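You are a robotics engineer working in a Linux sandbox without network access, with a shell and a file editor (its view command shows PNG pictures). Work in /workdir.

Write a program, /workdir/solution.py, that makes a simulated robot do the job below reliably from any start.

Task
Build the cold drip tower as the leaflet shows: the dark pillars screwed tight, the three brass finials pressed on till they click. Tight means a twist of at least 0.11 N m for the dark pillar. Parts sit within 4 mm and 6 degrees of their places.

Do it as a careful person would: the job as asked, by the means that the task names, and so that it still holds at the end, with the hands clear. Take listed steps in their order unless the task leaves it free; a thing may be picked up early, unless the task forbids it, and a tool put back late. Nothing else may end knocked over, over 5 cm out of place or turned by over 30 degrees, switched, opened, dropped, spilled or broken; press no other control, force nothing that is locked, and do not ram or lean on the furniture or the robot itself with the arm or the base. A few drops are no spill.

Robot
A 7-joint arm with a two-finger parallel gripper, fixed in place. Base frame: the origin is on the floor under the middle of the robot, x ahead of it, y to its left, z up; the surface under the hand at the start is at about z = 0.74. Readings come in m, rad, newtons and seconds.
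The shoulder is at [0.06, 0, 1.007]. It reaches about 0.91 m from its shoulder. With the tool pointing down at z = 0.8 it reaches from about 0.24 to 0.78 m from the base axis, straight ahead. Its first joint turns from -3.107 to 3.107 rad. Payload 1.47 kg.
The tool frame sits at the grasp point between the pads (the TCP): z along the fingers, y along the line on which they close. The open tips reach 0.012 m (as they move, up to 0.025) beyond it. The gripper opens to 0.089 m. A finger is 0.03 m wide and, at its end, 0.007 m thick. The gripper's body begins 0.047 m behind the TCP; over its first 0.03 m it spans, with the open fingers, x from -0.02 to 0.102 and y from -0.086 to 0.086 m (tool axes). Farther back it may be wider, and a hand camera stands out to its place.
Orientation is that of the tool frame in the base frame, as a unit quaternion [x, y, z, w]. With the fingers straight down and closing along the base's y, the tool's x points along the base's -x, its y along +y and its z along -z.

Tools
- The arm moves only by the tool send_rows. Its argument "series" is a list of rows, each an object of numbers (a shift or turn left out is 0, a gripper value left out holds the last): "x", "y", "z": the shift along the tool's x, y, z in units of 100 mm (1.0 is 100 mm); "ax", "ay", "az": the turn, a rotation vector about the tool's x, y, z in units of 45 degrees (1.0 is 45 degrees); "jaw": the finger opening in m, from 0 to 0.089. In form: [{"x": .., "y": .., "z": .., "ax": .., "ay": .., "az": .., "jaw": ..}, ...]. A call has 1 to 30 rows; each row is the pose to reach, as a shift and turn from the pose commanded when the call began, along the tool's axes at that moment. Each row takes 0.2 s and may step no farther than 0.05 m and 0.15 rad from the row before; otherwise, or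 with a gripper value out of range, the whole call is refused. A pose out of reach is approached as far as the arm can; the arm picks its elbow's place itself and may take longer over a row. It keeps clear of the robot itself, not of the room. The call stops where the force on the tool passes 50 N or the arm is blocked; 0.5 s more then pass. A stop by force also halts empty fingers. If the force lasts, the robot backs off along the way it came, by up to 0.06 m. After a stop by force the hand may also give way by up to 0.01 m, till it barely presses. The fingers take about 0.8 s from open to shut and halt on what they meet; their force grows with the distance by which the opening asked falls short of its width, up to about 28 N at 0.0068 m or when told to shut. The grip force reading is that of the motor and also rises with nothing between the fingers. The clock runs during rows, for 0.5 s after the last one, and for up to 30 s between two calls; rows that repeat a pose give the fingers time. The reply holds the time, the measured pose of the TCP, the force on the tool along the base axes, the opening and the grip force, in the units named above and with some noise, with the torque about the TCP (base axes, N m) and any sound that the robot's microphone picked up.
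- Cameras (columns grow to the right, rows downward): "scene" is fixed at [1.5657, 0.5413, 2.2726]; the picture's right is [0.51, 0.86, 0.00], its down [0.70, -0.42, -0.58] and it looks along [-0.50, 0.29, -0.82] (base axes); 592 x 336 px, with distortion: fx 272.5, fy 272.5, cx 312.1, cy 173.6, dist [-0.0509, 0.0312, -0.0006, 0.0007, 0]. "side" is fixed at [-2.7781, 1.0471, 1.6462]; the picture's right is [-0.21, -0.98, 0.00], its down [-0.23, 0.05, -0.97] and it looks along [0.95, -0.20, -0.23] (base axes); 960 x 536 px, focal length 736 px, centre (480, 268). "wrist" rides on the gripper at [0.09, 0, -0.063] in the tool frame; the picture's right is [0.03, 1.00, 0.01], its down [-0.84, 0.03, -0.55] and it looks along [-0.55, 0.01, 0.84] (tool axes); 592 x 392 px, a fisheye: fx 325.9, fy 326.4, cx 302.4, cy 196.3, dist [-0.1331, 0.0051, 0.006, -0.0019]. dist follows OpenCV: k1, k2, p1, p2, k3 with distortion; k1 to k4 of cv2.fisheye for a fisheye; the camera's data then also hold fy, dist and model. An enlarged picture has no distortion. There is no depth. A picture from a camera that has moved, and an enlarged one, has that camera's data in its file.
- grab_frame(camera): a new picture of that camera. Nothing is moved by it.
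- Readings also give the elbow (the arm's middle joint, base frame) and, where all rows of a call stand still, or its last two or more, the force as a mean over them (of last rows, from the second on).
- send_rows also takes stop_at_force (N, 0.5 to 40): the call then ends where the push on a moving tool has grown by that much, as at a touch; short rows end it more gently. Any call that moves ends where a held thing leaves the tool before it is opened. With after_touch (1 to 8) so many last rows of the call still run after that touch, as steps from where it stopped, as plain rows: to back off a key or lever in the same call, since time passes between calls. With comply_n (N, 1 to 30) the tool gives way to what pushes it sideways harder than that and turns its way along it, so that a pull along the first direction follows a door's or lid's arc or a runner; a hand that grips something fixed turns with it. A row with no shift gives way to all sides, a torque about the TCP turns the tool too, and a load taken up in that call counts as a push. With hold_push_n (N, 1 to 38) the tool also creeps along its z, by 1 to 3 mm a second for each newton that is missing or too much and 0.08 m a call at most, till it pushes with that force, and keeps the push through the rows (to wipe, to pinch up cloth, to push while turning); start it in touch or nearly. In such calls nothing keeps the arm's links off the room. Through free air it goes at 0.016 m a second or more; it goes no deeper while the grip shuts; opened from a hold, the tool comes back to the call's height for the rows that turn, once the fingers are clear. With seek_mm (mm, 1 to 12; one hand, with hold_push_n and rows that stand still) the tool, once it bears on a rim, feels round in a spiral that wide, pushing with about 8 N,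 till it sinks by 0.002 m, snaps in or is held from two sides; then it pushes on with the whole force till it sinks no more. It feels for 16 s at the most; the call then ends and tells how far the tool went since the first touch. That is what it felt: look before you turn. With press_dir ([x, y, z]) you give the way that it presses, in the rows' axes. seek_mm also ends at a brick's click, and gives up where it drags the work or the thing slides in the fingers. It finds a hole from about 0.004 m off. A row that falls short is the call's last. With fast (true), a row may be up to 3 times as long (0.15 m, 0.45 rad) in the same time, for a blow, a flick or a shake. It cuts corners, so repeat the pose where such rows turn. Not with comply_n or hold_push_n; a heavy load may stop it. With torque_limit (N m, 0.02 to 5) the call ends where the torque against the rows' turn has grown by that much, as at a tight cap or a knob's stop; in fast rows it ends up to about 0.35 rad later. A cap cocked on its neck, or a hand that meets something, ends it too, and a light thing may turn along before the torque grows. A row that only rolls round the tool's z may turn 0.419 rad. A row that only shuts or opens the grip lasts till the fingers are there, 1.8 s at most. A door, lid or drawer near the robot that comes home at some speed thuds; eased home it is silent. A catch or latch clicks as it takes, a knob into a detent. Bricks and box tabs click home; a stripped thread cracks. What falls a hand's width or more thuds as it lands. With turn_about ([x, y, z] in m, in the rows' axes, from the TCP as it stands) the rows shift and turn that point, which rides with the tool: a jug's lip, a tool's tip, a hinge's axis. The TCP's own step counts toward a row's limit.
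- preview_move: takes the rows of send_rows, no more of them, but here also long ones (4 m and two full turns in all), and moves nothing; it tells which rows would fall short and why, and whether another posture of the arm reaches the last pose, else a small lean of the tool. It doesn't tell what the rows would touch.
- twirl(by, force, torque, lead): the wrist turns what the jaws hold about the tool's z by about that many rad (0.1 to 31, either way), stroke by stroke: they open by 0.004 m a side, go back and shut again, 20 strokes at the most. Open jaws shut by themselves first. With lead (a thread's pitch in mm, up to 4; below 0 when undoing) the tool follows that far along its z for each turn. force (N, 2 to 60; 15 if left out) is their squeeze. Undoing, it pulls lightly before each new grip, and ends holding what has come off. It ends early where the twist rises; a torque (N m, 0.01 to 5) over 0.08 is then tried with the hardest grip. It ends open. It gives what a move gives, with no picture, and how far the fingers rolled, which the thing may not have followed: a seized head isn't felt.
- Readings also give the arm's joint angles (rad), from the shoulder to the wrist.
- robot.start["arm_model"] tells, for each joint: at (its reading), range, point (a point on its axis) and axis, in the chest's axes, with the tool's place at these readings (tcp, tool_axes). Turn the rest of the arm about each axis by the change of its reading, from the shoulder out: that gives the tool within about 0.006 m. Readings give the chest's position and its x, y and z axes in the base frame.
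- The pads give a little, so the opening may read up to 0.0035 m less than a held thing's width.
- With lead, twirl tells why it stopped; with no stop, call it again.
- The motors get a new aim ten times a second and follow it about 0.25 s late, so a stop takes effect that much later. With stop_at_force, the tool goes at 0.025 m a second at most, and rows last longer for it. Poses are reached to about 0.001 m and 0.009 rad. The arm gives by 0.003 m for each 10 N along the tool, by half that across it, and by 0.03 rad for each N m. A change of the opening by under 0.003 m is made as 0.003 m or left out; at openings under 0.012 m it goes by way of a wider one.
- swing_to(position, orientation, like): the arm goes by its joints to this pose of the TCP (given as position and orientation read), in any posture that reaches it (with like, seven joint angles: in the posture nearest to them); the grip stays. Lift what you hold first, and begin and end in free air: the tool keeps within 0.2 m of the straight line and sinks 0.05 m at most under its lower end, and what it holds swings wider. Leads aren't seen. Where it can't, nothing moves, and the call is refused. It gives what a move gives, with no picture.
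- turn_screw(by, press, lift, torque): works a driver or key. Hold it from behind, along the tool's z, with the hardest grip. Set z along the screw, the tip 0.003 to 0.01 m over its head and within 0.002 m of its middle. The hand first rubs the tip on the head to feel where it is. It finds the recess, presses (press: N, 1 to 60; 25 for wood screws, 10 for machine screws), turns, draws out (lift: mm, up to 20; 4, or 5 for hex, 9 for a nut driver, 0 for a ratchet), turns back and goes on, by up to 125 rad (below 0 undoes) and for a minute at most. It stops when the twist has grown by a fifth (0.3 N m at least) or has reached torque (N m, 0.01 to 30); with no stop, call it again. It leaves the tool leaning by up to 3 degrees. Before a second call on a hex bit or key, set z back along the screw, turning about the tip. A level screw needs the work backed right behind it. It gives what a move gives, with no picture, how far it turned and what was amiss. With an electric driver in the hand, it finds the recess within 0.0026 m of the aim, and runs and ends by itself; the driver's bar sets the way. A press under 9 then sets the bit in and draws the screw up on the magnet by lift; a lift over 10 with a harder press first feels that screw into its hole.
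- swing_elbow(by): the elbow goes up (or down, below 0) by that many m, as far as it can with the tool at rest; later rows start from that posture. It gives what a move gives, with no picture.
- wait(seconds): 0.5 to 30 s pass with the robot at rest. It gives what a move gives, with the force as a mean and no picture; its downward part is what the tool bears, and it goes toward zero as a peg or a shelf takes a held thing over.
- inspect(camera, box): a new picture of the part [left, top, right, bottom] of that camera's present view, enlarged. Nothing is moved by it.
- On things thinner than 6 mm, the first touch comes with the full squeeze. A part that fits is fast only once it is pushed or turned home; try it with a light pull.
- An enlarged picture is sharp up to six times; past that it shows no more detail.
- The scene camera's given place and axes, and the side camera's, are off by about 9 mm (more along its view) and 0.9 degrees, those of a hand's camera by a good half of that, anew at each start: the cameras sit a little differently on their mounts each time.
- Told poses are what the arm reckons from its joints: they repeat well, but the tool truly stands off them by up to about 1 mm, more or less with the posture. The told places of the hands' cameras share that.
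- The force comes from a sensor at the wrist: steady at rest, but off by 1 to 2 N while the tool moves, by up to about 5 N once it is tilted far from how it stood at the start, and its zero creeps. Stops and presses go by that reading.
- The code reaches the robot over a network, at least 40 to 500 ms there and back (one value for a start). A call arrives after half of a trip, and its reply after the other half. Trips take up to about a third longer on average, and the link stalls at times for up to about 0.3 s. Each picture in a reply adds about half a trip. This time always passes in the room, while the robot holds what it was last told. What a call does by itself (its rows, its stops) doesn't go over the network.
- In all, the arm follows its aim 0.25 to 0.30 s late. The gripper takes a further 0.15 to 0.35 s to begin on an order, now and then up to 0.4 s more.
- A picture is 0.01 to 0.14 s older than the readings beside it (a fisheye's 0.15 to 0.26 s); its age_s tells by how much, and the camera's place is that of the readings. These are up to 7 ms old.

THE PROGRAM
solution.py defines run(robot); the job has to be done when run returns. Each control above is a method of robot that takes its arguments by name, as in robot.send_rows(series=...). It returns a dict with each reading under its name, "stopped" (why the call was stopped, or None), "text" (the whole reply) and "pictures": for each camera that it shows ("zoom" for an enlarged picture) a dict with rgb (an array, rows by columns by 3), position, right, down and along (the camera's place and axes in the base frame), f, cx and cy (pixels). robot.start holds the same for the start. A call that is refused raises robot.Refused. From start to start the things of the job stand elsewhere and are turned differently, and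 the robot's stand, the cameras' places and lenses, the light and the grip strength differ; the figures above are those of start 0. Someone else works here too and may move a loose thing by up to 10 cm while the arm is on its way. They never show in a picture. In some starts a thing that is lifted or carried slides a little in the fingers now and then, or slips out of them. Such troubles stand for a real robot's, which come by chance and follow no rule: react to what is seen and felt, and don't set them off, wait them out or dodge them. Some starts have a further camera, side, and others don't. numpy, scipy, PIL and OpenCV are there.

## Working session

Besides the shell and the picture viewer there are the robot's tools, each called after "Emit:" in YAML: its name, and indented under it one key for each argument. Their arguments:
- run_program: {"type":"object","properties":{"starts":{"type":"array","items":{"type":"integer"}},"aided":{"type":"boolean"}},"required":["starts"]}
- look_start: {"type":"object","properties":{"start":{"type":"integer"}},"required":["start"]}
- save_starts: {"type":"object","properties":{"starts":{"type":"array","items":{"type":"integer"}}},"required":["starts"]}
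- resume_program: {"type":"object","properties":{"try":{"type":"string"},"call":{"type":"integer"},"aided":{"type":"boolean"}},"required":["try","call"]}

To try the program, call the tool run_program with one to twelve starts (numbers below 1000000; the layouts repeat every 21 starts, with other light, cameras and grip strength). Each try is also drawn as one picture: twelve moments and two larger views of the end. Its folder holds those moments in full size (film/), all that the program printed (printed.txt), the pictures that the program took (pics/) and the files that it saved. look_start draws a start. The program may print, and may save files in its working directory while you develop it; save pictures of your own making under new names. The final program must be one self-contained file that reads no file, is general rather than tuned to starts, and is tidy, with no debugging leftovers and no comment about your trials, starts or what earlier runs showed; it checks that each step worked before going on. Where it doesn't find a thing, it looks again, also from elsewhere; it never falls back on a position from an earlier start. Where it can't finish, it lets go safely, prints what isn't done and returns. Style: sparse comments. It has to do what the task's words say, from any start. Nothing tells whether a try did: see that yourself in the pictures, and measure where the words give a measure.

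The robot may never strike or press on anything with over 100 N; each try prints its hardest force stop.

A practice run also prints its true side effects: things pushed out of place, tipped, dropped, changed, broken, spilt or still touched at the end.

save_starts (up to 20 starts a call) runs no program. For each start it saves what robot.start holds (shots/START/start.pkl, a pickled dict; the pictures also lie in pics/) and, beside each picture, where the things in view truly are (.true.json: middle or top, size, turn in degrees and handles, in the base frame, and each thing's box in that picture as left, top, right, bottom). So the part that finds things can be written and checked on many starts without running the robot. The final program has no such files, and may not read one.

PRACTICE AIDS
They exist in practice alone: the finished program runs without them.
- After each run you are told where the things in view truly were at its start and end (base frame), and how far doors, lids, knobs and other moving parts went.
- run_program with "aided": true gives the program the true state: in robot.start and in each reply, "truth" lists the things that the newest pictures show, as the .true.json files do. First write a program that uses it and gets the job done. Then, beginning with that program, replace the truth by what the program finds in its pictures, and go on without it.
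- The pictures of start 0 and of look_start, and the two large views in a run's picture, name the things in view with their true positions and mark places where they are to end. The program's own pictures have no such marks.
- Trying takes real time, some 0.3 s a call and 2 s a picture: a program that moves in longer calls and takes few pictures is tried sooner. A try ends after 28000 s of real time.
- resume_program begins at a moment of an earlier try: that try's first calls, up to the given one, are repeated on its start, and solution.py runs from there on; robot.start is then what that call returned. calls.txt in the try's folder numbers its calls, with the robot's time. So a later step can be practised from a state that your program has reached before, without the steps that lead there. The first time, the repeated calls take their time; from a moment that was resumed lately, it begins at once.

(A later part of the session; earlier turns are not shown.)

```bash
cd /workdir && cat src/50_eye.py
```

```text
# ---------------------------------------------------------------- finding things

class Eye:
    def __init__(self, hand):
        self.hand, self.robot, self.room, self.arm = hand, hand.robot, hand.room, hand.arm
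        self.mount = np.zeros(6)
        self.neutral = 0.0         # the warmth of the table's colour
        self.stations = []         # poses over the table, each with what was first seen from there
        self.rejected = []         # guesses that proved wrong
        picture, (origin, axes) = self.robot.start["pictures"]["wrist"], hand.pose
        on_tool = {name: np.array(picture[name]) @ axes for name in ("right", "down", "along")}
        self.lens = View({**picture, **on_tool, "position": (picture["position"] - origin) @ axes}, self.mount)

    def view(self, picture):
        view, finger = View(picture, self.mount), finger_balls(self.hand.opening)
        for side in (-1, 1):
            view.hide(self.hand.pose[0] + (finger_corners(self.hand.opening) * [1, side, 1]) @ self.hand.pose[1].T)
            for ball in carried(finger[-3:] * [1, side, 1, 1], self.hand.pose):
                view.hide(ball[:3] + ball[3] * spokes(12, unit(view.origin - ball[:3])))
        return view

    def frame(self):
        self.hand.rest()
        return self.view(self.robot.grab_frame(camera="wrist")["pictures"]["wrist"])

    def zoom(self, parts, margin=0.02):
        balls = np.vstack([part.seen_from(self.hand.pose).balls() for part in parts])
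        balls = balls[self.lens.facing(balls[:, :3])]
        if not len(balls):
            return self.frame()
        pixels = self.lens.project(balls[:, :3])
        spread = ((balls[:, 3] + margin) / self.lens.pixel_size(balls[:, :3]))[:, None]
        rows, columns = self.lens.clear.shape
        limits = np.array([[0.15 * columns, 0], [0.85 * columns, rows]])
        low, high = np.clip([(pixels - spread).min(0), (pixels + spread).max(0)], *limits)
        middle = np.clip((low + high) / 2, limits[0] + 60, limits[1] - 60)
        box = np.r_[np.minimum(low, middle - 60), np.maximum(high, middle + 60)]
        self.hand.rest()
        return self.view(self.robot.inspect(camera="wrist", box=box.tolist())["pictures"]["zoom"])

    def viewpoint(self, point, distance, roll=0.0, lean=0.0, aside=0.0):
        axes = tool_axes(self.arm.azimuth(point) + roll, lean)
        return point - axes @ (self.lens.origin + self.lens.axes @ unit(np.array([aside, -0.2, 1])) * distance), axes

    def go(self, pose):
        """Tries to bring the open hand to this viewpoint."""
        with contextlib.suppress(Trouble):
            if self.hand.fits(pose, OPEN):
                self.hand.travel(pose, OPEN)
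                return True
        return False

    def look_at(self, point, distances=(0.3, 0.36, 0.44)):
        return any(self.go(self.viewpoint(point, far, 0, lean)) for far in distances for lean in (0, 0.3, 0.6, 0.9))

    def sweep(self, azimuths, radius, height):
        """Frames of the table at this distance from the shoulder, taken from above."""
        pitch = angle_between(self.lens.axes[:, 2], UP) + 0.05 + np.arctan2(min(radius - 0.52, 0), height)
        if abs(self.arm.azimuth(self.hand.pose[0]) - azimuths[-1]) < abs(azimuths[-1] - azimuths[0]) / 2:
            azimuths = azimuths[::-1]
        views = []
        for azimuth in azimuths:
            axes = tool_axes(azimuth, pitch)
            camera = self.arm.place(azimuth, max(radius, 0.52), self.room.table + height)
            if self.go((camera - axes @ self.lens.origin, axes)):
                views.append(self.frame())
                self.stations.append((self.hand.aim, views[-1]))
        return views

    def survey(self):
        """Finds the base, sets the camera right by it, and takes stock of the kit."""
        room = self.room
        room.fixtures, room.loose, self.stations = [post(room.table * UP, 0.3, 2)], [], []
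        for azimuths in (np.arange(-70, 111, 20), np.arange(-160, 161, 16)):
            views = self.sweep(np.radians(azimuths), 0.52, 0.48)
            base = self.find_base(views)
            if base:
                break
        else:
            raise Trouble("the base is not to be seen")
        room.fixtures = [post(room.table * UP, 0.19, 2)] + leaflet_cylinders(views, stereo_points(views), room.table)
        sights = self.sight_inserts(base, [(0.42, 0, 0.4, 0), (0.36, 0, 0.2, 0.35), (0.36, 0, 0.2, -0.35),
                                           (0.35, 1.5, 0.5, 0), (0.36, 2.1, 0, 0), (0.35, -1.5, 0.5, 0)])
        base = self.calibrate(base, sights)
        ahead = self.arm.azimuth(base.foot)
        views += self.sweep(ahead + np.radians(np.arange(-45, 66, 22)), 0.6, 0.45)
        self.take_stock(views + self.sweep(ahead + np.radians(np.arange(-45, 46, 30)), 0.42, 0.48))
        points = stereo_points(views)
        room.fixtures = leaflet_cylinders(views, points, room.table)
        room.fixtures += self.clutter(points)
        sights += self.sight_inserts(base, [(0.24, -2.1, 0, 0), (0.22, -1, 0.2, 0), (0.21, 0, 0, 0),
                                            (0.22, 1, 0.2, 0), (0.24, 2.1, 0, 0)])
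        self.calibrate(base, sights)
        room.homes = [copy.copy(part) for part in room.loose]

    def find_base(self, views):
        self.neutral = np.percentile([view.warmth[150:300, 200:400] for view in views], 25)
        shifts = disc(0.8, 5 * MM)
        guesses = [Part(BASE, size * MM, at_height(self.arm.shoulder, self.room.table)) for size in (0.91, 0.97, 1.03, 1.09)]
        found = search(guesses, views, shifts[norm(shifts) > 0.25], 8 * MM, self.neutral)
        return found[0] if found and found[0].score > 0.4 else None

    def sight_inserts(self, base, viewpoints):
        """Views of the base, each with the arm's joints and the pixels of the three inserts."""
        sights = []
        for viewpoint in viewpoints:
            if not self.go(self.viewpoint(base.top, *viewpoint)):
                continue
            views = [self.zoom([base], 0.012)]
            guesses = [Part(BASE, base.size * scale, base.foot) for scale in np.arange(0.92, 1.09, 0.02)]
            seen = search(guesses, views, disc(0.026, 2 * MM), 3 * MM)[0]
            seen = refine(seen, views, [5 * MM, 5 * MM, 0.01, 0.01, 0.01, 0], 3 * MM)
            seen = refine(spin_to_holes(seen, views), views, [3 * MM, 3 * MM, 5 * MM, 0.01, 0.01, 0.03])
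            if seen.score > 0.6:
                inserts = [refine(Part(INSERT, seen.size, place, seen.axes), views, [MM, MM, 0, 0, 0, 0], MM).foot
                           for place in seen.pillar_places(28)]
                sights.append((views[0], self.hand.joints, views[0].project(np.array(inserts)), seen))
        return sights

    def calibrate(self, base, sights):
        """Solves for the camera's mount, the base's place and the kit's scale, allowing for joint errors."""
        if len(sights) < 3:
            raise Trouble("the base is not seen well enough")

        def misses(state):
            inserts, errors = state[6:9] + state[9] * heading(state[10] + THIRDS), []
            for view, joints, pixels, _ in sights:
                view.remount(state[:6])
                (told, _, told_axes), (true, _, true_axes) = self.arm.forward(joints), self.arm.forward(joints + state[11:])
                skew = true_axes @ told_axes.T
                view.origin, view.axes = true[-1] + skew @ (view.origin - told[-1]), skew @ view.axes
                error = min((np.roll(pixels, k, 0) - view.project(inserts) for k in range(3)), key=np.linalg.norm)
                errors.append(error * view.pixel_size(state[6:9]))
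            return np.r_[np.ravel(errors) / (0.15 * MM), state[:6] / 0.008, state[11:] / 0.0012]

        spin = bearing(sights[0][3].axes[:, 0])
        state = np.r_[self.mount, base.at(28), PITCH_RADIUS * base.size, spin, np.zeros(7)]
        state = least_squares(misses, state, x_scale=0.01).x
        if np.std(misses(state)) > 4:
            raise Trouble("the views of the base do not agree")
        size = state[9] / PITCH_RADIUS
        base = Part(BASE, size, state[6:9] - 28 * size * UP, turn(state[10] * UP))
        for part in self.room.loose:
            part.size, part.foot = size, part.foot + (base.foot[2] - self.room.table) * UP
        self.mount, self.room.table, self.room.tower = state[:6], base.foot[2], [base]
        for view in [self.lens] + [view for _, view in self.stations]:
            view.remount(self.mount)
        return base

    def clutter(self, points):
        """Posts for the low things that stand on the table round the kit, and for the kit's racks."""
        room, known = self.room, self.room.cylinders()
        kit = np.vstack([part.cylinders() for part in room.loose + room.tower])
        points = np.array([point for point in points if point[2] < room.table + 0.14 and clearance(np.r_[point, 0.035], known) > 0
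                           and clearance(np.r_[at_height(point, room.table), 0.09], kit) > 0])
        posts = [post(at_height(point, room.table), point[2] - room.table + 0.035, 0.015)
                 for point in points if (norm(points - point) < 0.025).sum() > 3]
        for part in room.loose:
            if part.kind in (DARK, PALE, CUP) and not part.lying:
                posts.append(post(at_height(part.foot, room.table), 20 * part.size, 0.045))
            if part.kind is CUP and not part.lying:
                posts.append(post(at_height(part.foot, room.table), 57 * part.size, 27 * part.size))
        return posts

    def resting_ways(self, kind, height, lying):
        """The part as it may rest this high over the table, with its middle over the origin."""
        size = self.room.tower[0].size
        part = Part(kind, size, (self.room.table + height * size) * UP)
        axes = np.sin(kind.on_side) * spokes(16) + np.cos(kind.on_side) * UP
        return [part.pointed(part.at(kind.radius - 0.4), axis) for axis in axes] if lying else [part]

    def places(self, middle, radius, step=3 * MM):
        places = at_height(middle, 0) + disc(radius, step)
        reach = self.arm.reach(places)
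        aside = wrap(self.arm.azimuth(places) - self.arm.azimuth(self.room.tower[0].foot))
        return places[(reach > 0.17) & (reach < 0.92) & (np.abs(aside) < 1.45)]

    def take_stock(self, views):
        room = self.room
        for kind in KIT:
            board = [part.foot for part in room.loose if part.kind is DARK and kind in (CUP, PALE)]
            places = self.places(np.median(board, 0), 0.22) if board else self.places(room.tower[0].foot, 0.72)
            found = self.candidates(self.resting_ways(kind, kind.rest, kind is FINIAL), views, places, kind.count + 4)
            found = [part for part in found if part.score > (0.2 if board else 0.3)]
            if kind is FINIAL and len(found) > kind.count:
                found = sorted(found[:5], key=lambda part: not (self.look_at(part.middle) and self.confirm(part)))
            room.loose += found[:kind.count]

    def candidates(self, guesses, views, places, count):
        """The likeliest parts at these places that are none of the known ones, the best first."""
        kind, found = guesses[0].kind, []
        places = places[self.unoccupied(guesses[0], places)]
        if kind is FINIAL:
            views = [view.silhouettes(at_height(view.origin, self.room.table), self.neutral) for view in views]
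        for part in search(guesses, views, places, 4 * MM, self.neutral, count):
            part = refine(part, nearest(views, part.middle), self.slack(part), 3 * MM)
            tint = tint_scores(part[None], views, self.neutral)[0]
            part.score = edge_scores(part[None], views, 2 * MM)[0] * min(1, tint / 0.7)
            if kind in (DARK, PALE) and (shade(part, nearest(views, part.middle)) < -0.3) != (kind is DARK):
                part.score *= 0.7
            found.append(part)
        return sorted(found, key=lambda part: -part.score)

    def strays(self, lost, views, places):
        """Poses that the part may have where the views show most new edges."""
        room, base, found, total = self.room, self.room.tower[0], [], 0
        spots = places[norm((places - base.foot)[:, :2]) > base.radius] + (room.table + 0.7 * lost.radius) * UP
        for view in views:
            edges = view.edge_field(1)
            blur = 0.35 * lost.kind.height * lost.size / view.pixel_size(at_height(view.origin, room.table))
            edges = cv2.GaussianBlur(np.dstack([norm(edges[..., :2]), view.clear]), (0, 0), blur)
            total += lookup(edges, view.project(spots[None]))[0] * (unit(spots - view.origin) @ view.axes[:, 2:] > 0.7)
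        novelty = total[:, 0] / (total[:, 1] + 0.5) / (0.3 + norm((spots - lost.middle)[:, :2]))
        novelty *= 0.7 ** self.rejections(lost.kind, spots)
        for _ in range(6):
            spot = spots[novelty.argmax()]
            novelty[norm(spots - spot) < 0.03 + 0.4 * lost.kind.height * lost.size] = 0
            found += hunt(lost, nearest(views, spot), at_height(spot, room.table), 0.04, 1)
        return found

    def seek(self, lost):
        """Looks for a part that is not where it was, first about that place and then all over the table."""
        room, kind, views, changes = self.room, lost.kind, [], []
        stations = sorted((station for station in self.stations if self.hand.fits(station[0], OPEN)),
                          key=lambda station: norm((station[1].origin - lost.middle)[:2]))
        for batch, radius in ((stations[:5], 0.25), (stations[5:], 1.2)):
            for pose, earlier in sorted(batch, key=lambda station: self.arm.azimuth(station[0][0])):
                if self.go(pose):
                    views.append(self.frame().without(room.tower[1:]))
                    changes.append(views[-1].since(earlier, room.table).without(room.tower * (room.plate.kind is SHELF), 6 * MM))
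            if not views:
                continue
            guesses = self.strays(lost, changes, self.places(lost.middle, radius, 0.01))
            for way in {(kind.rest, False), (0, kind is FINIAL)}:
                guesses += self.candidates(self.resting_ways(kind, *way), views, self.places(lost.middle, radius), 4)
            for guess in guesses:
                guess.score *= (not self.is_other(guess, lost)) * 0.7 ** self.rejections(kind, guess.middle)
            guesses = [guess for guess in sorted(guesses, key=lambda guess: -guess.score)[:4] if guess.score > 0.25]
            if norm((lost.middle - room.plate.foot)[:2]) < 0.15:
                crown = at_height(room.plate.top, max(part.top[2] for part in room.tower) - 0.025)
                guesses = [lost.resting(crown, UP)] * bool(crown[2] > room.plate.top[2]) + guesses
                guesses += [lost.resting(spot, UP) for spot in room.plate.top + 0.05 * spokes(3)]
            tried = []
            for guess in guesses:
                if all(norm(guess.middle - other.middle) > 0.015 for other in tried):
                    if seen := self.examine(guess):
                        return room.loose.insert(0, seen)
                    tried.append(guess)
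            self.rejected += tried

    def find(self, kind):
        """A loose part of this kind; when none is known, the table is searched from more and more places."""
        base = self.room.tower[0]
        for radius, height in ((0.42, 0.58), (0.66, 0.42), (None, None)):
            if part := next((part for part in self.room.loose if part.kind is kind), None):
                return part
            if radius:
                self.sweep(self.arm.azimuth(base.foot) + np.radians(np.arange(-60, 81, 20)), radius, height)
                self.seek(Part(kind, base.size, base.foot))
        raise Stuck(f"no {kind.name} is to be seen")

    def rejections(self, kind, spots):
        return sum(norm(other.middle - spots) < 0.01 + other.radius for other in self.rejected if other.kind is kind)

    def unoccupied(self, part, shifts):
        """For each shift, whether the part would be clear of the known parts there."""
        free = np.ones(len(shifts), bool)
        for other in self.room.loose + self.room.tower:
            near = np.flatnonzero(norm(part.middle + shifts - other.middle) < 0.2)
            balls = np.c_[part.middle + shifts[near], np.full(len(near), 0.65 * part.radius)]
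            free[near] &= gaps(balls, other.cylinders()) > 0
        return free

    def is_other(self, seen, part):
        """Whether what was taken for the part is another one that is known, or lies inside one."""
        room, core = self.room, np.r_[seen.middle, 0.5 * min(seen.radius, norm(seen.top - seen.middle))]
        nested = not seen.lying and norm((seen.middle - room.plate.foot)[:2]) < 0.01
        solids = room.tower[:1] if nested else [other for other in room.tower if other.radius > 0.015]
        return (any(clearance(np.r_[seen.middle, 2 * MM], other.cylinders()) < 0 for other in room.loose if other is not part)
                or any(clearance(core, other.cylinders()) < 0 for other in solids)
                or any(norm(other.middle - seen.middle) < 0.012 for other in room.tower))

    @staticmethod
    def slack(part):
        """How far a loose part may be off its resting way."""
        if part.kind is SHELF:
            return [5 * MM, 5 * MM, 5 * MM, 0.1, 0.1, 0.03]
        return [4 * MM, 4 * MM, 0.1 * MM, 0.002, 0.002, 0.2 * part.lying]

    def confirm(self, part):
        """Looks closely at a loose part below the hand; gives it as it is seen, or None."""
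        views, guesses, fits = [self.zoom([part], 0.025)], [part], []
        if part.kind is FINIAL:
            views = [views[0].silhouettes(part.middle, np.percentile(views[0].warmth, 30))]
            guesses = [part.nudged(np.r_[0, 0, 0, angle * UP]) for angle in np.arange(24) * np.pi / 12]
        for guess in [part] + search(guesses, views, disc(0.022, MM), 1.5 * MM):
            if part.kind is SHELF:
                guess = spin_to_holes(refine(guess, views, self.slack(part), 6 * MM), views)
            fits.append(refine(guess, views, self.slack(part)))
        seen = max(fits, key=lambda fit: fit.score)
        sure = seen.score > (0.8 if part.kind is FINIAL else 0.6)
        return seen if sure and not self.is_other(seen, part) else None

    def examine(self, part):
        """Looks at a part from all round; gives it as it lies, any way up, or None."""
        room, views, fits = self.room, [], []
        covers = room.tower + [other for other in room.loose if other.top[2] > part.top[2] + 0.04]
        around = [(roll, (-0.1, 0.2, 0.5, -0.4), 4) for roll in (-2.3, -0.8, 0.8, 2.3)]
        afar = [(roll, (0.7, 0.9, 1.1, 1.3), 3) for roll in (0.8, -0.8, 0.3, -0.3)]
        for roll, leans, enough in around + afar:
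            poses = (self.viewpoint(part.middle, far, roll, lean) for far in (0.27, 0.34, 0.42) for lean in leans)
            if len(views) < enough and any(map(self.go, poses)):
                view = self.zoom([part], 0.03 + 0.3 * part.kind.height * part.size)
                views.append(view.without([other for other in covers if other.top[2] > part.middle[2] + 0.03
                                           and norm(other.top - view.origin) < norm(part.middle - view.origin)]))
        if len(views) < 2:
            return None
        shapes = [view.silhouettes(part.middle, np.percentile(view.warmth, 30)) for view in views if part.kind is FINIAL]
        for sights in filter(None, (views, shapes)):
            guesses = hunt(part, sights, at_height(part.middle, max(part.bottom - 0.012, room.table)), 0.04, 2)
            for guess in guesses[:1]:
                guesses += hunt(part, sights, at_height(guess.middle, max(guess.bottom, room.table) - 3 * MM), 0.014, 2)
            for guess in guesses + [guess.flipped(part.kind.tints[0][1]) for guess in guesses if part.kind in GLASS]:
                seen = refine(spin_to_holes(guess, sights) if part.kind is SHELF else guess, sights, [3 * MM] * 3 + [0.1] * 3)
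                borne = clearance(seen.balls(), room.cylinders(without=part)) < 0.025
                if borne and seen.bottom > room.table - 0.2 * seen.radius - 3 * MM and not self.is_other(seen, part):
                    fits.append(seen.placed(seen.foot, score=(guess.score + seen.score) / 2))
        seen = max(fits, key=lambda fit: fit.score - 0.01 * fit.tilt, default=None)
        if not seen or seen.score < (0.5 if part.kind in GLASS else 0.78 if part.kind is FINIAL else 0.65):
            return None
        if part.kind is FINIAL and abs(seen.tilt - FINIAL.on_side) < 0.3 and seen.bottom < room.table + 3 * MM:
            seen = seen.nudged(np.r_[0, 0, 0, (FINIAL.on_side - seen.tilt) * unit(np.cross(UP, seen.axis))])
        known = [seen] + [other for other in room.loose + room.tower if other is not part]
        self.map_racks(seen, [view.without(known) for view in views])
        return seen

    def map_racks(self, part, views):
        """Notes the spots beside the part that have the colour of wood in every view."""
        room, spots = self.room, at_height(part.middle, self.room.table + 11 * MM) + disc(0.07, 5 * MM)
        spots = spots[gaps(np.c_[spots, np.full(len(spots), 3 * MM)], np.vstack(room.fixtures + [part.cylinders()])) > 0]
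        if len(spots):
            warmth, clear = np.array([lookup(np.dstack([view.warmth, view.clear]), view.project(spots[None]))[0] for view in views]).T
            wood = ((warmth > self.neutral + 0.3) | (clear < 1)).all(1) & ((clear == 1).sum(1) > 1)
            room.racks = [post(at_height(spot, room.table), 15 * part.size, 3 * MM) for spot in spots[wood]]

    def measure(self, part, tilt=0.0005):
        """Looks closely at a part of the tower; gives it as it is seen about its place, or None."""
        covers = [other for other in self.room.tower if other.foot[2] > part.foot[2] + 5 * MM and other.top[2] > part.top[2]]
        views = [self.zoom([part], 0.01).without(covers + self.hand.load)]
        slack = [3 * MM, 3 * MM] + ([MM, tilt, tilt, 0.05] if part.kind.holes else [0, tilt, tilt, 0])
        guesses = [part] + search([part], views, disc(0.012, MM), 1.5 * MM)
        fits = [refine(guess, views, slack) for guess in guesses]
        seen = fits[1] if fits[1].score > fits[0].score + 0.1 else fits[0]
        seen.foot[2] = part.foot[2]
        return seen if seen.score > 0.5 and views[0].origin[2] > part.top[2] + 0.02 else None

    def track(self):
        """Sets the whole tower right by its topmost plate; tells whether that is seen."""
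        if seen := self.measure(self.room.plate):
            self.room.move_tower(seen)
        return bool(seen)

    def check_tower(self):
        """Looks down at the tower, which may have been shifted or turned."""
        plate = self.room.plate
        if not self.look_at(plate.top, (0.35, 0.3, 0.44)):
            return
        views = [self.frame().without(self.hand.load)]
        seen = search([plate], views, disc(0.14, 2 * MM), 3 * MM)[0]
        seen = refine(seen, views, [3 * MM, 3 * MM, 0, 0, 0, 0], 3 * MM)
        if seen.score > 0.45:
            views.append(self.zoom([seen]).without(self.hand.load))
            standing = [part for part in self.room.tower if part.middle[2] > plate.top[2]]
            marks = [next((part for part in standing if norm((part.foot - place)[:2]) < 0.01),
                          Part(STUD if plate.kind is SHELF else INSERT, plate.size, place))
                     for place in plate.pillar_places(plate.kind.holes[0][1])]
            angles = np.radians(np.arange(-60, 60, 0.5))
            turns = turn(angles[:, None] * UP)
            fits = sum(edge_scores(mark.placed(seen.foot + turns @ (mark.foot - plate.foot)), views, 2 * MM) for mark in marks)
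            self.room.move_tower(seen.placed(seen.foot, turns[fits.argmax()] @ plate.axes))
        self.track()

    def measure_held(self):
        """Sees how the part sits in the fingers, where it may have slid or swung."""
        hand = self.hand
        part, axes, fingers = hand.load[0], hand.pose[1], carried(finger_balls(hand.opening), hand.pose)

        def possible(place):
            gap = clearance(fingers, place.cylinders())
            return gap < 4 * MM and (gap > -5 * MM or part.kind is SHELF)

        views = [self.zoom([part, part.placed(part.foot - SLIDE * UP)], 0.012)]
        slack = [MM, 0.5 * MM, MM, 0.004, 0.02, 0.03 * (part.kind is SHELF)]
        pivot = hand.pose[0] + (fingertip(hand.opening) - 8 * MM) * axes[:, 2]
        swings = [turn(angle * axes[:, 1]) for angle in np.arange(-0.3, 0.31, 0.03)]
        swung = [part.placed(pivot + swing @ (part.foot - pivot), swing @ part.axes) for swing in swings]
        drops = [down * MM * -UP for down in range(-8, 56) if possible(part.placed(part.foot - down * MM * UP))] or [np.zeros(3)]
        slides = [drop + across * MM * np.cross(UP, axes[:, 1]) for drop in drops for across in range(-2, 3)]
        guesses = [part] + search([part], views, np.array(drops), 1.5 * MM) + search(swung, views, np.array(slides), 1.5 * MM)
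        seen, *others = (refine(guess, views, slack, frame=axes) for guess in guesses)
        other = max(others, key=lambda fit: fit.score * possible(fit))
        if other.score * possible(other) > max(seen.score * possible(seen) + (0.025 if part.kind in (DARK, PALE) else 0.12), 0.62):
            seen = other
        if seen.score > 0.45:
            hand.held = seen.seen_from(hand.pose)
```

```bash
cd /workdir && cat src/15_parts.py; cat dev/rp.py; cat dev/mk.sh; cat dev/ln.sh; dev/ln.sh runs/061_start141 326 382 260 || true
```

```text
# ---------------------------------------------------------------- the kit
# Measures are millimetres of a kit with its pillars 66 mm from the middle; the scale is measured.

PITCH_RADIUS = 66
THIRDS = np.arange(3) * 2 * np.pi / 3


@dataclass(eq=False)
class Kind:
    """A part that is round about its axis; heights count from its lowest point."""
    name: str
    stack: list                                  # cylinders (radius, top), from the bottom up
    rings: list                                  # edges (radius, height, degrees seen to each side)
    flanks: list = field(default_factory=list)   # outlines of cylinders (radius, bottom, top)
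    domes: list = field(default_factory=list)    # outlines of balls (radius, height, from and to degrees)
    holes: list = field(default_factory=list)    # edges (radius, height) of the three pillar holes
    tints: list = field(default_factory=list)    # (radius, height, whether the colour there is warm)
    count: int = 1
    rest: float = 0                              # its height over the table in the kit
    on_side: float = np.pi / 2                   # its tilt when it lies on its side
    holds: list = field(default_factory=list)    # where to grip it (width, height, lowest height for the fingers)
    entry: float = 0                             # how far it slides into its seat
    proud: float = 0                             # how much of that is left to screwing or pressing

    @property
    def height(self):
        return self.stack[-1][1]

    @property
    def radius(self):
        return max(radius for radius, _ in self.stack)


BASE = Kind("tower base", [(89, 28), (42, 35)], [(87.4, 28, 180), (41.7, 35, 180), (37.1, 35, 180)],
            holes=[(4.2, 28), (7.15, 28)], tints=[(20, 28, True), (80, 28, True)])
TOWER = Kind("tower", [(92, 320)], [])
INSERT = Kind("insert", [(7.15, 0)], [(4.2, 0, 180), (7.15, 0, 180)])
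STUD = Kind("stud", [(4, 11)], [(4.3, 0, 90), (3.5, 11, 180)], [(3.9, 2, 9)])
DARK = Kind("dark pillar", [(4, 10), (10.5, 118), (4, 141)], [(10.4, 11, 80), (10.3, 118, 150), (3.1, 141, 180)],
            [(10.4, 14, 116), (3.9, 122, 138)], tints=[(0, 60, True), (0, 85, True), (0, 110, True)],
            count=3, rest=10, holds=[(21, 104, 80), (21, 70, 45), (21, 35, 14)], entry=10, proud=5)
PALE = Kind("pale pillar", [(10.5, 130), (4, 150)], [(10.5, 1.6, 80), (10.5, 15.6, 80), (10.4, 130, 150), (2.9, 151, 180)],
            [(10.5, 4, 128), (3.9, 134, 148)], tints=[(0, 70, True), (0, 100, True), (0, 125, True)],
            count=3, rest=20, holds=[(21, 116, 90), (21, 75, 50), (21, 35, 10)], entry=13)
CARAFE = Kind("glass carafe", [(36, 50), (31, 62), (25, 70), (22.4, 92)],
              [(22.4, 70, 180), (22.4, 85.8, 180), (36, 4.5, 80)], [(36.1, 5, 40), (22.4, 73, 83)],
              tints=[(22.4, 78, True), (22, 10, False)], holds=[(44.8, 84, 73), (72, 25, 8)], entry=7)
SHELF = Kind("round shelf", [(82, 10)], [(81.4, 9.7, 180), (21.2, 10, 180)], holes=[(4.8, 10)],
             tints=[(35, 10, True), (74, 10, True)], count=2, rest=15, holds=[(67, 7, 1.5)], entry=23)
TUBE = Kind("glass tube", [(19.5, 12), (28, 85)], [(28.2, 66, 180), (28.2, 76.2, 180)], [(28.1, 15, 84)],
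            tints=[(28.3, 71, False), (0, 40, False), (0, 64, False)], holds=[(56, 72, 50), (56, 36, 16)], entry=12)
BASKET = Kind("coffee basket", [(23.5, 60), (28, 70)], [(27.9, 69.7, 180), (23.8, 70, 180), (22.8, 0, 80)],
              [(23.2, 4, 45)], tints=[(8, 66, True), (36, 70, False)],
              on_side=1.5, holds=[(56, 67, 60.5), (46.5, 28, 8)], entry=60)
CUP = Kind("brass drip cup", [(3, 7), (6, 23), (20, 32), (25, 49)],
           [(25.1, 49, 180), (21.4, 49, 180), (25.1, 32, 180), (20.1, 24.5, 180)], [(25.3, 34, 48), (20.1, 25, 31), (6, 8, 20)],
           tints=[(12, 45, True), (23, 49, True)], rest=24, on_side=1.0, holds=[(50, 43, 35)], entry=12)
GLOBE = Kind("glass globe", [(19.8, 12), (28, 19), (37, 29), (44.5, 68), (39, 77), (33, 85), (27.4, 103)],
             [(27.3, 86, 180), (27.3, 99, 180)], [(27.3, 88, 97), (19.6, 3, 12)], [(44.4, 50, 60, 180)],
             tints=[(27.4, 92, False), (20, 50, False)], holds=[(54.4, 96, 86), (39.6, 5, -30)], entry=12)
COVER = Kind("globe cover", [(23, 8), (29, 13), (10, 33)], [(23, 0, 180), (28.9, 13, 180), (9.6, 31.4, 180)],
             [(9.7, 23, 31)], tints=[(21, 13, True), (39, 13, False)],
             on_side=2.3, holds=[(19.5, 27, 15.5), (58, 11, 3)], entry=8)
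FINIAL = Kind("brass finial", [(8.5, 11), (9.3, 24)], [(8.2, 0, 70)], [(8.45, 1, 10)], [(9.35, 15.4, 0, 110)],
              tints=[(0, 5, True), (0, 17, True)], count=3, on_side=1.5, holds=[(19, 15.4, 5)], entry=10, proud=3)
KIT = [SHELF, BASKET, COVER, GLOBE, CARAFE, TUBE, DARK, CUP, PALE, FINIAL]
GLASS = [CARAFE, TUBE, GLOBE]
BAND_SHOWN = 0.6                                 # the share of a band round a glass that shows its colour


@dataclass(eq=False)
class Part:
    """A part in its place; or, with arrays of feet and axes, a crowd of places that it may have."""
    kind: Kind
    size: float                # metres for each millimetre of its kind
    foot: np.ndarray
    axes: np.ndarray = field(default_factory=lambda: np.eye(3))
    score: float = 0.0

    def __getitem__(self, index):
        return self.placed(self.foot[index], self.axes[index] if self.axes.ndim == 3 else self.axes)

    @property
    def axis(self):
        return self.axes[..., 2]

    @property
    def middle(self):
        return self.at(self.kind.height / 2)

    @property
    def top(self):
        return self.at(self.kind.height)

    @property
    def radius(self):
        return self.kind.radius * self.size

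    @property
    def entry(self):
        return self.kind.entry * self.size

    @property
    def tilt(self):
        return angle_between(self.axis, UP)

    @property
    def lying(self):
        return np.sin(self.tilt) > 0.3

    @property
    def bottom(self):
        """The height of its lowest point."""
        heights = [0] + [top for _, top in self.kind.stack]
        return np.min([self.at(height)[..., 2] - radius * self.size * np.sin(self.tilt)
                       for k, (radius, _) in enumerate(self.kind.stack) for height in heights[k:k + 2]], 0)

    def at(self, height):
        return self.foot + height * self.size * self.axis

    def pillar_places(self, height):
        return self.at(height) + PITCH_RADIUS * self.size * heading(THIRDS) @ self.axes.T

    def cylinders(self):
        bottoms = [0] + [top for _, top in self.kind.stack]
        return np.array([np.r_[self.at(bottom), self.axis, (top - bottom) * self.size, radius * self.size]
                         for bottom, (radius, top) in zip(bottoms, self.kind.stack)])

    def balls(self):
        balls = []
        for cylinder in self.cylinders():
            length, radius = cylinder[6:]
            thick = radius if radius < 12 * MM else min(8 * MM, length / 2)
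            ring = (radius - thick) * spokes(int((radius - thick) / (3 * MM)) + 1, self.axis)
            for height in np.linspace(thick, length - thick, int(length / (18 * MM)) + 1):
                balls += [np.r_[point, thick] for point in cylinder[:3] + height * self.axis + ring]
        return np.array(balls)

    def placed(self, foot, axes=None, score=0.0):
        return Part(self.kind, self.size, foot, self.axes if axes is None else axes, score)

    def pointed(self, middle, axis):
        side = unit(np.cross(axis, [0.6, 0.8, 0.01]))
        return self.placed(middle - self.kind.height / 2 * self.size * axis, np.stack([side, np.cross(axis, side), axis], -1))

    def resting(self, spot, axis):
        """Along this axis, with its middle over the spot and its lowest point level with it."""
        part = self.pointed(spot, axis)
        return part.placed(part.foot + (spot[..., 2] - part.bottom)[..., None] * UP)

    def flipped(self, height):
        """The other way up, with its point at this height staying in place."""
        return self.placed(self.at(2 * height), self.axes * [1, -1, -1], self.score)

    def nudged(self, change):
        """Shifted and turned about its middle."""
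        spin = turn(change[3:])
        return self.placed(self.middle + change[:3] + spin @ (self.foot - self.middle), spin @ self.axes)

    def carried(self, pose):
        """From the tool frame into the base frame."""
        return self.placed(pose[0] + pose[1] @ self.foot, pose[1] @ self.axes)

    def seen_from(self, pose):
        """From the base frame into the tool frame."""
        return self.placed((self.foot - pose[0]) @ pose[1], pose[1].T @ self.axes, self.score)

    def update(self, seen):
        self.foot, self.axes, self.score = seen.foot, seen.axes, seen.score


exec(open('/workdir/dev/off.py').read())
_U=lambda t:t and Part(KINDS[t[0]],*t[1:]); _say=print
_f = lambda v, k=1e3, n=1: str(np.round(np.asarray(v, float) * k, n).tolist()).replace(' ', '')
def rdir(run): return sorted(glob.glob(f'/workdir/runs/{run}')+glob.glob(f'/workdir/runs/{run}_*'))[0]
def builder(run,st,stations=False):
    class R: start=pickle.load(open(rdir(run)+'/start.pkl','rb'))
    if isinstance(st,int): st=pickle.load(open(rdir(run)+f'/state{st}.pkl','rb'))
    b=Builder(R); room,eye,hand=b.room,b.eye,b.hand
    room.table, room.fixtures, room.loose, room.tower = st['table'], st['fixtures'], [_U(p) for p in st['loose']], [_U(p) for p in st['tower']]
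    eye.mount, eye.neutral, hand.held, hand.aim = st['mount'], st['neutral'], _U(st['held']), st['aim']; eye.lens.remount(eye.mount); hand.pose=hand.aim
    room.homes=[_U(p) for p in st.get('homes',[])]
    for pose,name in st.get('stations',[]) if stations else []:
        p=pickle.load(open(rdir(run)+'/'+name,'rb')); p['rgb']=cv2.imdecode(p['rgb'],1); hand.pose,hand.opening=p['pose'],p['jaw']; eye.stations.append((pose,eye.view(p))); hand.pose=hand.aim
    return b
def replay(run,n):
    p=pickle.load(open(rdir(run)+f'/p{n:04d}.pkl','rb')); p['rgb']=cv2.imdecode(p['rgb'],1); b=builder(run,p['state'])
    b.hand.pose,b.hand.opening,b.hand.joints=p['pose'],p['jaw'],p['q']; b.v=b.eye.view(p); b.eye.zoom=lambda *a,**k:b.v; b.eye.frame=lambda:b.v
    return b
#!/bin/bash
# [DROP=p] mk.sh LAST [try step]
cd /workdir
R=None; [ -n "$2" ] && R="'/workdir/runs/$2/state$3.pkl'" && grep "^STEP $3 " runs/$2/log.txt
( cat src/*.py; echo; echo "_LAST=$1; _RESUME=$R; _DROP=${DROP:-0}"; cat dev/hooks.py; [ -n "$DROP" ] && cat dev/drops.py ) > solution.py; python3 -c "exec(open('solution.py').read())"
#!/bin/bash
# ln.sh run from to [width]: all log lines between two calls
awk -v a=$2 -v b=$3 '/^#/{n=substr($1,2)+0} n>=a && n<=b' /workdir/runs/$1/log.txt | sed "s/'//g; s/, / /g; s/ T\[[^]]*\]//; s/look_down_on>hover>//; s/>go_along//; s/stopped in row \([0-9]*\): the force on the tool changed.*/touch\1/; s/stop_at_force: //" | cut -c1-${4:-170}awk: fatal: cannot open file `/workdir/runs/runs/061_start141/log.txt' for reading: No such file or directory
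```

```bash
cd /workdir && dev/ln.sh 061_start141 318 382 220; ls runs/061_start141 | tr '\n' ' ' | cut -c1-2500
```

```text
#318 708s put>track>measure>zoom>rest 1  p[492.7,21.5,1090.1] F[-0.1,-0.3,-0.8] w22.1 q[-0.1,-0.2,0.1,1.9,0.0,1.4,0.0] 
  measure 319 shelf True 0.79 [421.5,19.9,889.9] moved [-0.4,-0.1,0.0] axis [0.0,0.0] spin 0.6
#320 711s put>lower>settle 9 {5} p[492.0,20.6,1054.0] F[-0.4,-0.4,-0.7] w22.1 q[-0.1,-0.2,0.1,2.0,0.0,1.3,0.0] 
#321 714s put>lower>feel 14 {4} p[492.5,20.8,1036.2] F[-0.1,-0.2,0.4] w22.1 q[-0.1,-0.2,0.1,2.0,0.0,1.3,0.0] touch12
  lowered 321 True [-0.0,-0.0,0.2] F [-0.1,-0.2,0.4]
#322 715s secure>release>grip 2  p[492.6,20.8,1036.2] F[-0.1,-0.2,0.3] w34.3 q[-0.1,-0.2,0.1,2.0,0.0,1.3,0.0] 
#323 717s secure>release 4  p[492.0,20.8,1056.5] F[-0.1,-0.3,-0.2] w34.3 q[-0.1,-0.2,0.1,2.0,0.0,1.3,0.0] 
#324 718s secure>seen_seated>travel 2  p[491.9,20.9,1106.4] F[0.0,-0.4,-0.1] w34.3 q[-0.1,-0.2,0.1,1.8,0.0,1.5,0.0] 
#325 719s >seen_seated>travel>swing swing_to  p[492.1,21.0,1131.9] F[-0.2,-0.5,-0.1] w34.3 q[0.1,-0.1,-0.0,1.7,-0.0,1.6,0.1] 
#326 720s seen_seated>travel>spread 2  p[492.1,20.6,1131.8] F[-0.3,-0.4,-0.2] w88.8 q[0.1,-0.1,-0.0,1.7,-0.0,1.6,0.1] 
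#327 721s secure>seen_seated>measure>zoom>rest 1  p[492.1,20.6,1131.8] F[-0.3,-0.4,-0.1] w88.8 q[0.1,-0.1,-0.0,1.7,-0.0,1.6,0.1] 
  measure 328 pale True 0.97 [492.6,20.4,900.7] moved [-0.1,-0.0,0.0] axis [-0.0,-0.0] spin 39.8
STEP 9 pale pillar after call 328 cpu 98
#329 724s fetch>locate>travel>swing swing_to  p[641.1,-245.5,996.5] F[-0.3,-0.4,0.2] w88.8 q[-0.4,0.6,-0.0,1.2,0.0,1.4,0.8] 
#330 726s fetch>locate>confirm>zoom>rest 1  p[640.5,-246.8,996.2] F[-0.2,-0.4,0.2] w88.8 q[-0.4,0.6,-0.0,1.2,0.0,1.4,0.8] 
  confirm 331 pale (0.95 [640.4,-247.0,845.9] moved [-0.5,-0.4,0.0] axis [-0.0,0.0,1.0])
#332 728s fetch>pick>grasp>hover>travel>spread 2  p[640.6,-246.7,996.3] F[-0.4,-0.3,0.3] w38.3 q[-0.4,0.6,-0.0,1.2,0.0,1.4,0.8] 
#333 729s fetch>pick>grasp>hover>travel>swing swing_to  p[640.6,-246.7,996.3] F[-0.2,-0.4,0.2] w38.3 q[-0.4,0.6,-0.0,1.2,0.0,1.4,0.8] 
#334 732s fetch>pick>grasp>settle 9 {5} p[640.5,-247.0,958.5] F[-0.2,-0.4,0.2] w38.3 q[-0.4,0.6,-0.0,1.3,0.0,1.3,0.8] 
#335 736s fetch>pick>grasp>feel 16 {4} p[640.5,-247.4,900.9] F[-0.4,-0.1,0.4] w38.3 q[-0.4,0.6,-0.0,1.4,0.0,1.2,0.8] 
#336 737s fetch>pick>grasp>grip 2  p[640.5,-247.4,901.0] F[-0.4,-0.1,0.5] w22.4 q[-0.4,0.6,-0.0,1.4,0.0,1.2,0.8] 
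#337 739s fetch>pick>feel 8 {8} p[640.5,-246.8,931.2] F[-0.4,-0.2,-0.6] w22.4 q[-0.4,0.6,-0.0,1.3,0.0,1.2,0.8] 
#338 746s put>bring>hover>travel 23  p[532.4,119.4,926.6] F[-0.4,-0.2,-0.6] w22.4 q[0.0,0.1,0.3,2.0,-0.0,1.0,0.8] 
#339 750s put>bring>hover>travel 19  p[385.3,80.8,1090.0] F[0.0,-0.2,-0.6] w22.4 q[0.1,-0.5,0.1,2.1,0.1,1.5,-0.2] 
#340 751s put>bring>measure_held>zoom>rest 1  p[385.4,80.8,1090.0] F[-0.1,-0.2,-0.5] w22.4 q[0.1,-0.5,0.1,2.1,0.1,1.5,-0.2] 
  held 341 pale 0.94 foot moved [0.6,-0.1,-0.2] turned [0.003,0.006,0.0]
#342 753s put>track>measure>zoom>rest 1  p[385.4,80.8,1090.0] F[-0.0,-0.2,-0.5] w22.4 q[0.1,-0.5,0.1,2.1,0.1,1.5,-0.2] 
  measure 343 shelf True 0.85 [421.1,20.0,889.9] moved [-0.4,0.1,0.0] axis [0.0,0.0] spin 0.2
#344 756s put>lower>settle 9 {5} p[385.3,81.6,1054.0] F[-0.3,-0.4,-0.5] w22.4 q[0.1,-0.5,0.2,2.2,0.1,1.4,-0.2] 
#345 759s put>lower>feel 14 {4} p[385.7,81.2,1036.6] F[0.0,-0.3,0.5] w22.4 q[0.1,-0.5,0.2,2.3,0.1,1.3,-0.2] heard: thud touch12
  send_rows 345  [0.0,-0.3,0.5] heard: thud touch12
  lowered 345 True [0.2,-0.5,0.5] F [0.0,-0.3,0.5]
#346 760s secure>release>grip 2  p[385.7,81.2,1036.6] F[-0.1,-0.2,0.4] w34.3 q[0.1,-0.5,0.2,2.3,0.1,1.3,-0.2] 
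#347 762s secure>release 4  p[385.0,81.5,1056.8] F[-0.4,-0.2,0.0] w34.3 q[0.1,-0.5,0.2,2.2,0.1,1.4,-0.2] 
#348 763s secure>seen_seated>travel 2  p[385.1,81.4,1107.5] F[-0.5,-0.1,0.0] w34.3 q[0.1,-0.5,0.1,2.1,0.1,1.5,-0.2] 
#349 764s >seen_seated>travel>swing swing_to  p[384.9,81.3,1132.1] F[-0.3,-0.1,0.2] w34.3 q[0.2,-0.4,0.0,2.0,-0.0,1.6,-0.1] 
#350 766s seen_seated>travel>spread 2  p[385.0,81.4,1132.1] F[-0.3,-0.2,0.2] w88.4 q[0.2,-0.4,0.0,2.0,-0.0,1.6,-0.1] 
#351 766s secure>seen_seated>measure>zoom>rest 1  p[385.0,81.4,1132.1] F[-0.2,-0.2,0.2] w88.4 q[0.2,-0.4,0.0,2.0,-0.0,1.6,-0.1] 
  measure 352 pale True 0.98 [385.8,80.9,900.7] moved [0.3,0.0,0.0] axis [-0.0,-0.0] spin 89.8
STEP 10 pale pillar after call 352 cpu 101
#353 769s fetch>locate>travel>swing swing_to  p[549.6,-15.9,1100.7] F[-0.2,-0.2,0.2] w88.4 q[0.1,0.1,-0.1,1.6,0.0,1.5,-0.0] 
#354 771s fetch>locate>travel>swing swing_to  p[654.6,-193.3,997.6] F[-0.3,0.1,0.4] w88.4 q[-0.3,0.6,0.0,1.2,0.0,1.4,0.0] 
#355 773s fetch>locate>confirm>zoom>rest 1  p[654.7,-194.3,996.1] F[-0.3,0.0,0.4] w88.4 q[-0.3,0.6,-0.0,1.2,0.0,1.4,0.0] 
  confirm 356 pale (0.94 [654.2,-194.4,845.9] moved [-0.6,-0.5,0.0] axis [-0.0,0.0,1.0])
#357 775s fetch>pick>grasp>hover>travel>spread 2  p[654.8,-194.2,996.4] F[-0.1,0.1,0.3] w38.0 q[-0.3,0.6,-0.0,1.2,0.0,1.4,0.0] 
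#358 776s fetch>pick>grasp>hover>travel>swing swing_to  p[653.8,-194.8,996.6] F[-0.1,0.0,0.4] w38.0 q[-0.3,0.6,-0.0,1.2,0.0,1.4,0.0] 
#359 778s fetch>pick>grasp>settle 9 {5} p[654.2,-194.5,957.9] F[-0.1,0.0,0.4] w38.0 q[-0.3,0.6,-0.0,1.3,0.0,1.3,0.0] 
#360 782s fetch>pick>grasp>feel 16 {4} p[654.2,-194.5,901.2] F[-0.2,0.0,0.5] w38.0 q[-0.3,0.6,-0.0,1.4,0.0,1.1,0.0] 
#361 784s fetch>pick>grasp>grip 2  p[654.2,-194.5,901.4] F[-0.2,-0.1,0.4] w22.4 q[-0.3,0.6,-0.0,1.4,0.0,1.1,0.0] 
#362 786s fetch>pick>feel 7 {8} p[654.1,-194.4,930.4] F[-0.1,-0.1,-1.1] w22.4 q[-0.3,0.6,-0.0,1.4,0.0,1.2,0.0] 
#363 790s put>bring>hover>travel 15  p[416.2,-104.8,958.6] F[0.0,-0.3,-1.0] w22.4 q[-0.3,-0.3,-0.0,2.4,-0.0,1.1,0.1] 
#364 794s put>bring>hover>travel 15  p[385.9,-42.2,1090.6] F[-0.1,-0.0,-0.8] w22.4 q[-0.2,-0.5,0.1,2.2,0.0,1.5,0.0] 
#365 795s put>bring>measure_held>zoom>rest 1  p[385.9,-42.2,1090.6] F[-0.0,-0.3,-0.7] w22.4 q[-0.2,-0.5,0.1,2.2,0.0,1.5,0.0] 
  held 366 pale 0.97 foot moved [0.1,0.2,0.7] turned [-0.001,0.003,-0.0]
#367 796s put>track>measure>zoom>rest 1  p[385.9,-42.2,1090.7] F[-0.1,-0.2,-0.7] w22.4 q[-0.2,-0.5,0.1,2.2,0.0,1.5,0.0] 
  measure 368 shelf True 0.87 [422.2,19.2,889.9] moved [1.1,-0.8,0.0] axis [0.0,0.0] spin -1.6
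#369 799s put>lower>settle 9 {5} p[385.1,-41.2,1054.9] F[-0.1,-0.1,-0.5] w22.4 q[-0.2,-0.5,0.1,2.3,0.0,1.4,0.0] 
#370 800s put>lower>settle 2  p[383.8,-40.6,1054.8] F[0.0,-0.2,-0.7] w22.4 q[-0.2,-0.5,0.1,2.3,0.0,1.4,0.0] 
#371 801s put>lower>settle 2  p[385.4,-41.5,1055.5] F[-0.1,-0.2,-0.6] w22.4 q[-0.2,-0.5,0.1,2.3,0.0,1.4,0.0] 
#372 802s put>lower>settle 2  p[383.9,-40.6,1055.2] F[0.1,-0.4,-0.6] w22.4 q[-0.2,-0.5,0.1,2.3,0.0,1.4,0.0] 
#373 805s put>lower>feel 14 {4} p[385.0,-41.3,1037.3] F[0.3,-0.2,0.6] w22.4 q[-0.2,-0.5,0.1,2.3,0.0,1.3,0.0] touch12
  lowered 373 True [-0.3,-0.1,0.3] F [0.3,-0.2,0.6]
#374 806s secure>release>grip 2  p[383.9,-40.5,1037.0] F[0.1,-0.2,0.4] w34.3 q[-0.2,-0.5,0.1,2.3,0.0,1.3,0.0] 
#375 808s secure>release 4  p[384.3,-40.6,1057.5] F[-0.2,0.0,0.0] w34.3 q[-0.2,-0.5,0.1,2.3,0.0,1.4,0.0] 
#376 809s secure>seen_seated>travel 2  p[384.0,-40.6,1129.6] F[-0.2,0.1,0.1] w34.3 q[-0.2,-0.5,0.0,2.0,0.0,1.6,0.0] 
#377 810s >seen_seated>travel>swing swing_to  p[384.4,-40.4,1131.9] F[0.1,-0.2,0.2] w34.3 q[-0.1,-0.5,-0.0,2.0,-0.0,1.6,0.1] 
#378 812s seen_seated>travel>spread 2  p[384.4,-40.5,1131.8] F[0.1,-0.1,0.2] w88.4 q[-0.1,-0.5,-0.0,2.0,-0.0,1.6,0.1] 
#379 813s secure>seen_seated>measure>zoom>rest 1  p[384.4,-40.5,1131.8] F[0.1,-0.1,0.2] w88.4 q[-0.1,-0.5,-0.0,2.0,-0.0,1.6,0.1] 
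  measure 380 pale True 0.98 [386.7,-41.4,900.7] moved [1.3,0.1,0.0] axis [-0.0,-0.0] spin 10.1
STEP 11 round shelf after call 380 cpu 103
#381 815s fetch>check_studs>go>travel>swing swing_to  p[432.7,17.4,1200.0] F[0.0,-0.3,0.3] w88.4 q[0.1,-0.3,-0.0,1.6,-0.0,1.8,-1.0] 
#382 816s fetch>check_studs>measure>zoom>rest 1  p[432.5,17.3,1200.1] F[-0.1,-0.4,0.2] w88.4 q[0.1,-0.3,-0.0,1.6,-0.0,1.8,-1.0] 
  measure 383 pale False 0.27 [493.3,17.1,900.7] moved [0.0,0.0,0.0] axis [-0.0,-0.0] spin 37.6
calls.txt end.pkl film film.png log.txt p0007.pkl p0010.pkl p0013.pkl p0016.pkl p0019.pkl p0022.pkl p0025.pkl p0028.pkl p0031.pkl p0034.pkl p0038.pkl p0041.pkl p0044.pkl p0047.pkl p0050.pkl p0053.pkl p0056.pkl p0059.pkl p0062.pkl p0065.pkl p0068.pkl p0071.pkl p0074.pkl p0077.pkl p0080.pkl p0083.pkl p0086.pkl p0089.pkl p0092.pkl p0096.pkl p0100.pkl p0104.pkl p0107.pkl p0110.pkl p0113.pkl p0116.pkl p0119.pkl p0129.pkl p0131.pkl p0144.pkl p0147.pkl p0160.pkl p0162.pkl p0172.pkl p0175.pkl p0185.pkl p0187.pkl p0197.pkl p0201.pkl p0211.pkl p0213.pkl p0221.pkl p0224.pkl p0226.pkl p0228.pkl p0231.pkl p0240.pkl p0250.pkl p0253.pkl p0263.pkl p0265.pkl p0277.pkl p0281.pkl p0291.pkl p0293.pkl p0295.pkl p0304.pkl p0307.pkl p0317.pkl p0319.pkl p0328.pkl p0331.pkl p0341.pkl p0343.pkl p0352.pkl p0356.pkl p0366.pkl p0368.pkl p0380.pkl p0383.pkl p0385.pkl p0387.pkl p0391.pkl p0400.pkl p0410.pkl p0413.pkl p0416.pkl p0419.pkl p0424.pkl p0426.pkl p0429.pkl p0431.pkl p0433.pkl p0436.pkl p0439.pkl p0442.pkl p0445.pkl p0448.pkl p0456.pkl p0463.pkl p0467.pkl p0470.pkl p0472.pkl p0474.pkl p0477.pkl p0488.pkl p0491.pkl p0494.pkl p0497.pkl p0502.pkl p0504.pkl p0506.pkl p0509.pkl p0511.pkl p0513.pkl p0516.pkl p0519.pkl p0522.pkl p0525.pkl p0528.pkl p0533.pkl p0535.pkl p0537.pkl p0540.pkl p0543.pkl p0546.pkl p0549.pkl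 p0552.pkl p0555.pkl p0558.pkl p0561.pkl p0564.pkl p0567.pkl p0570.pkl p0573.pkl p0576.pkl p0581.pkl p0586.pkl p0592.pkl p0597.pkl p0602.pkl p0607.pkl p0610.pkl p0613.pkl p0618.pkl p0623.pkl p0628.pkl p0631.pkl p0636.pkl p0640.pkl p0644.pkl p0647.pkl p0651.pkl p0655.pkl p0659.pkl p0662.pkl p0667.pkl p0671.pkl p0674.pkl p0678.pkl p0683.pkl p0686.pkl p0689.pkl p0692.pkl p0695.pkl p0698.pkl p0701.pkl p0704.pkl p0707.pkl p0710.pkl p0713.pkl p0716.pkl p0719.pkl p0722.pkl p0725.pkl p0729.pkl p0732.pkl p0735.pkl p0738.pkl p0741.pkl p0744.pkl p0747.pkl p0750.pkl p0753.pkl p0755.pkl p0757.pkl p0760.pkl p0772.pkl p0779.pkl p0789.pkl p0800.pkl p0811.pkl p0823.pkl p0841.pkl p0843.pkl p0845.pkl p0848.pkl p0851.pkl p0854.pkl p0857.pkl p0860.pkl p0863.pkl p0866.pkl p0869.pkl p0872.pkl p0876.pkl p0881.pkl p0886.pkl p0890.pkl p0895.pkl p0900.pkl p0905.pkl p0909.pkl p0914.pkl p0919.pkl p0924.pkl p0928.pkl p0933.pkl p0937.pkl p0940.pkl p0943.pkl p0947.pkl p0950.pkl p0954.pkl p0958.pkl p0962.pkl p0965.pkl p0968.pkl p0971.pkl p0976.pkl p0979.pkl p0982.pkl p0985.pkl p0988.pkl p0991.pkl p0994.pkl p0997.pkl p1000.pkl p1003.pkl p1006.pkl p1009.pkl p1012.pkl p1015.pkl p1018.pkl p1022.pkl p1025.pkl 
```

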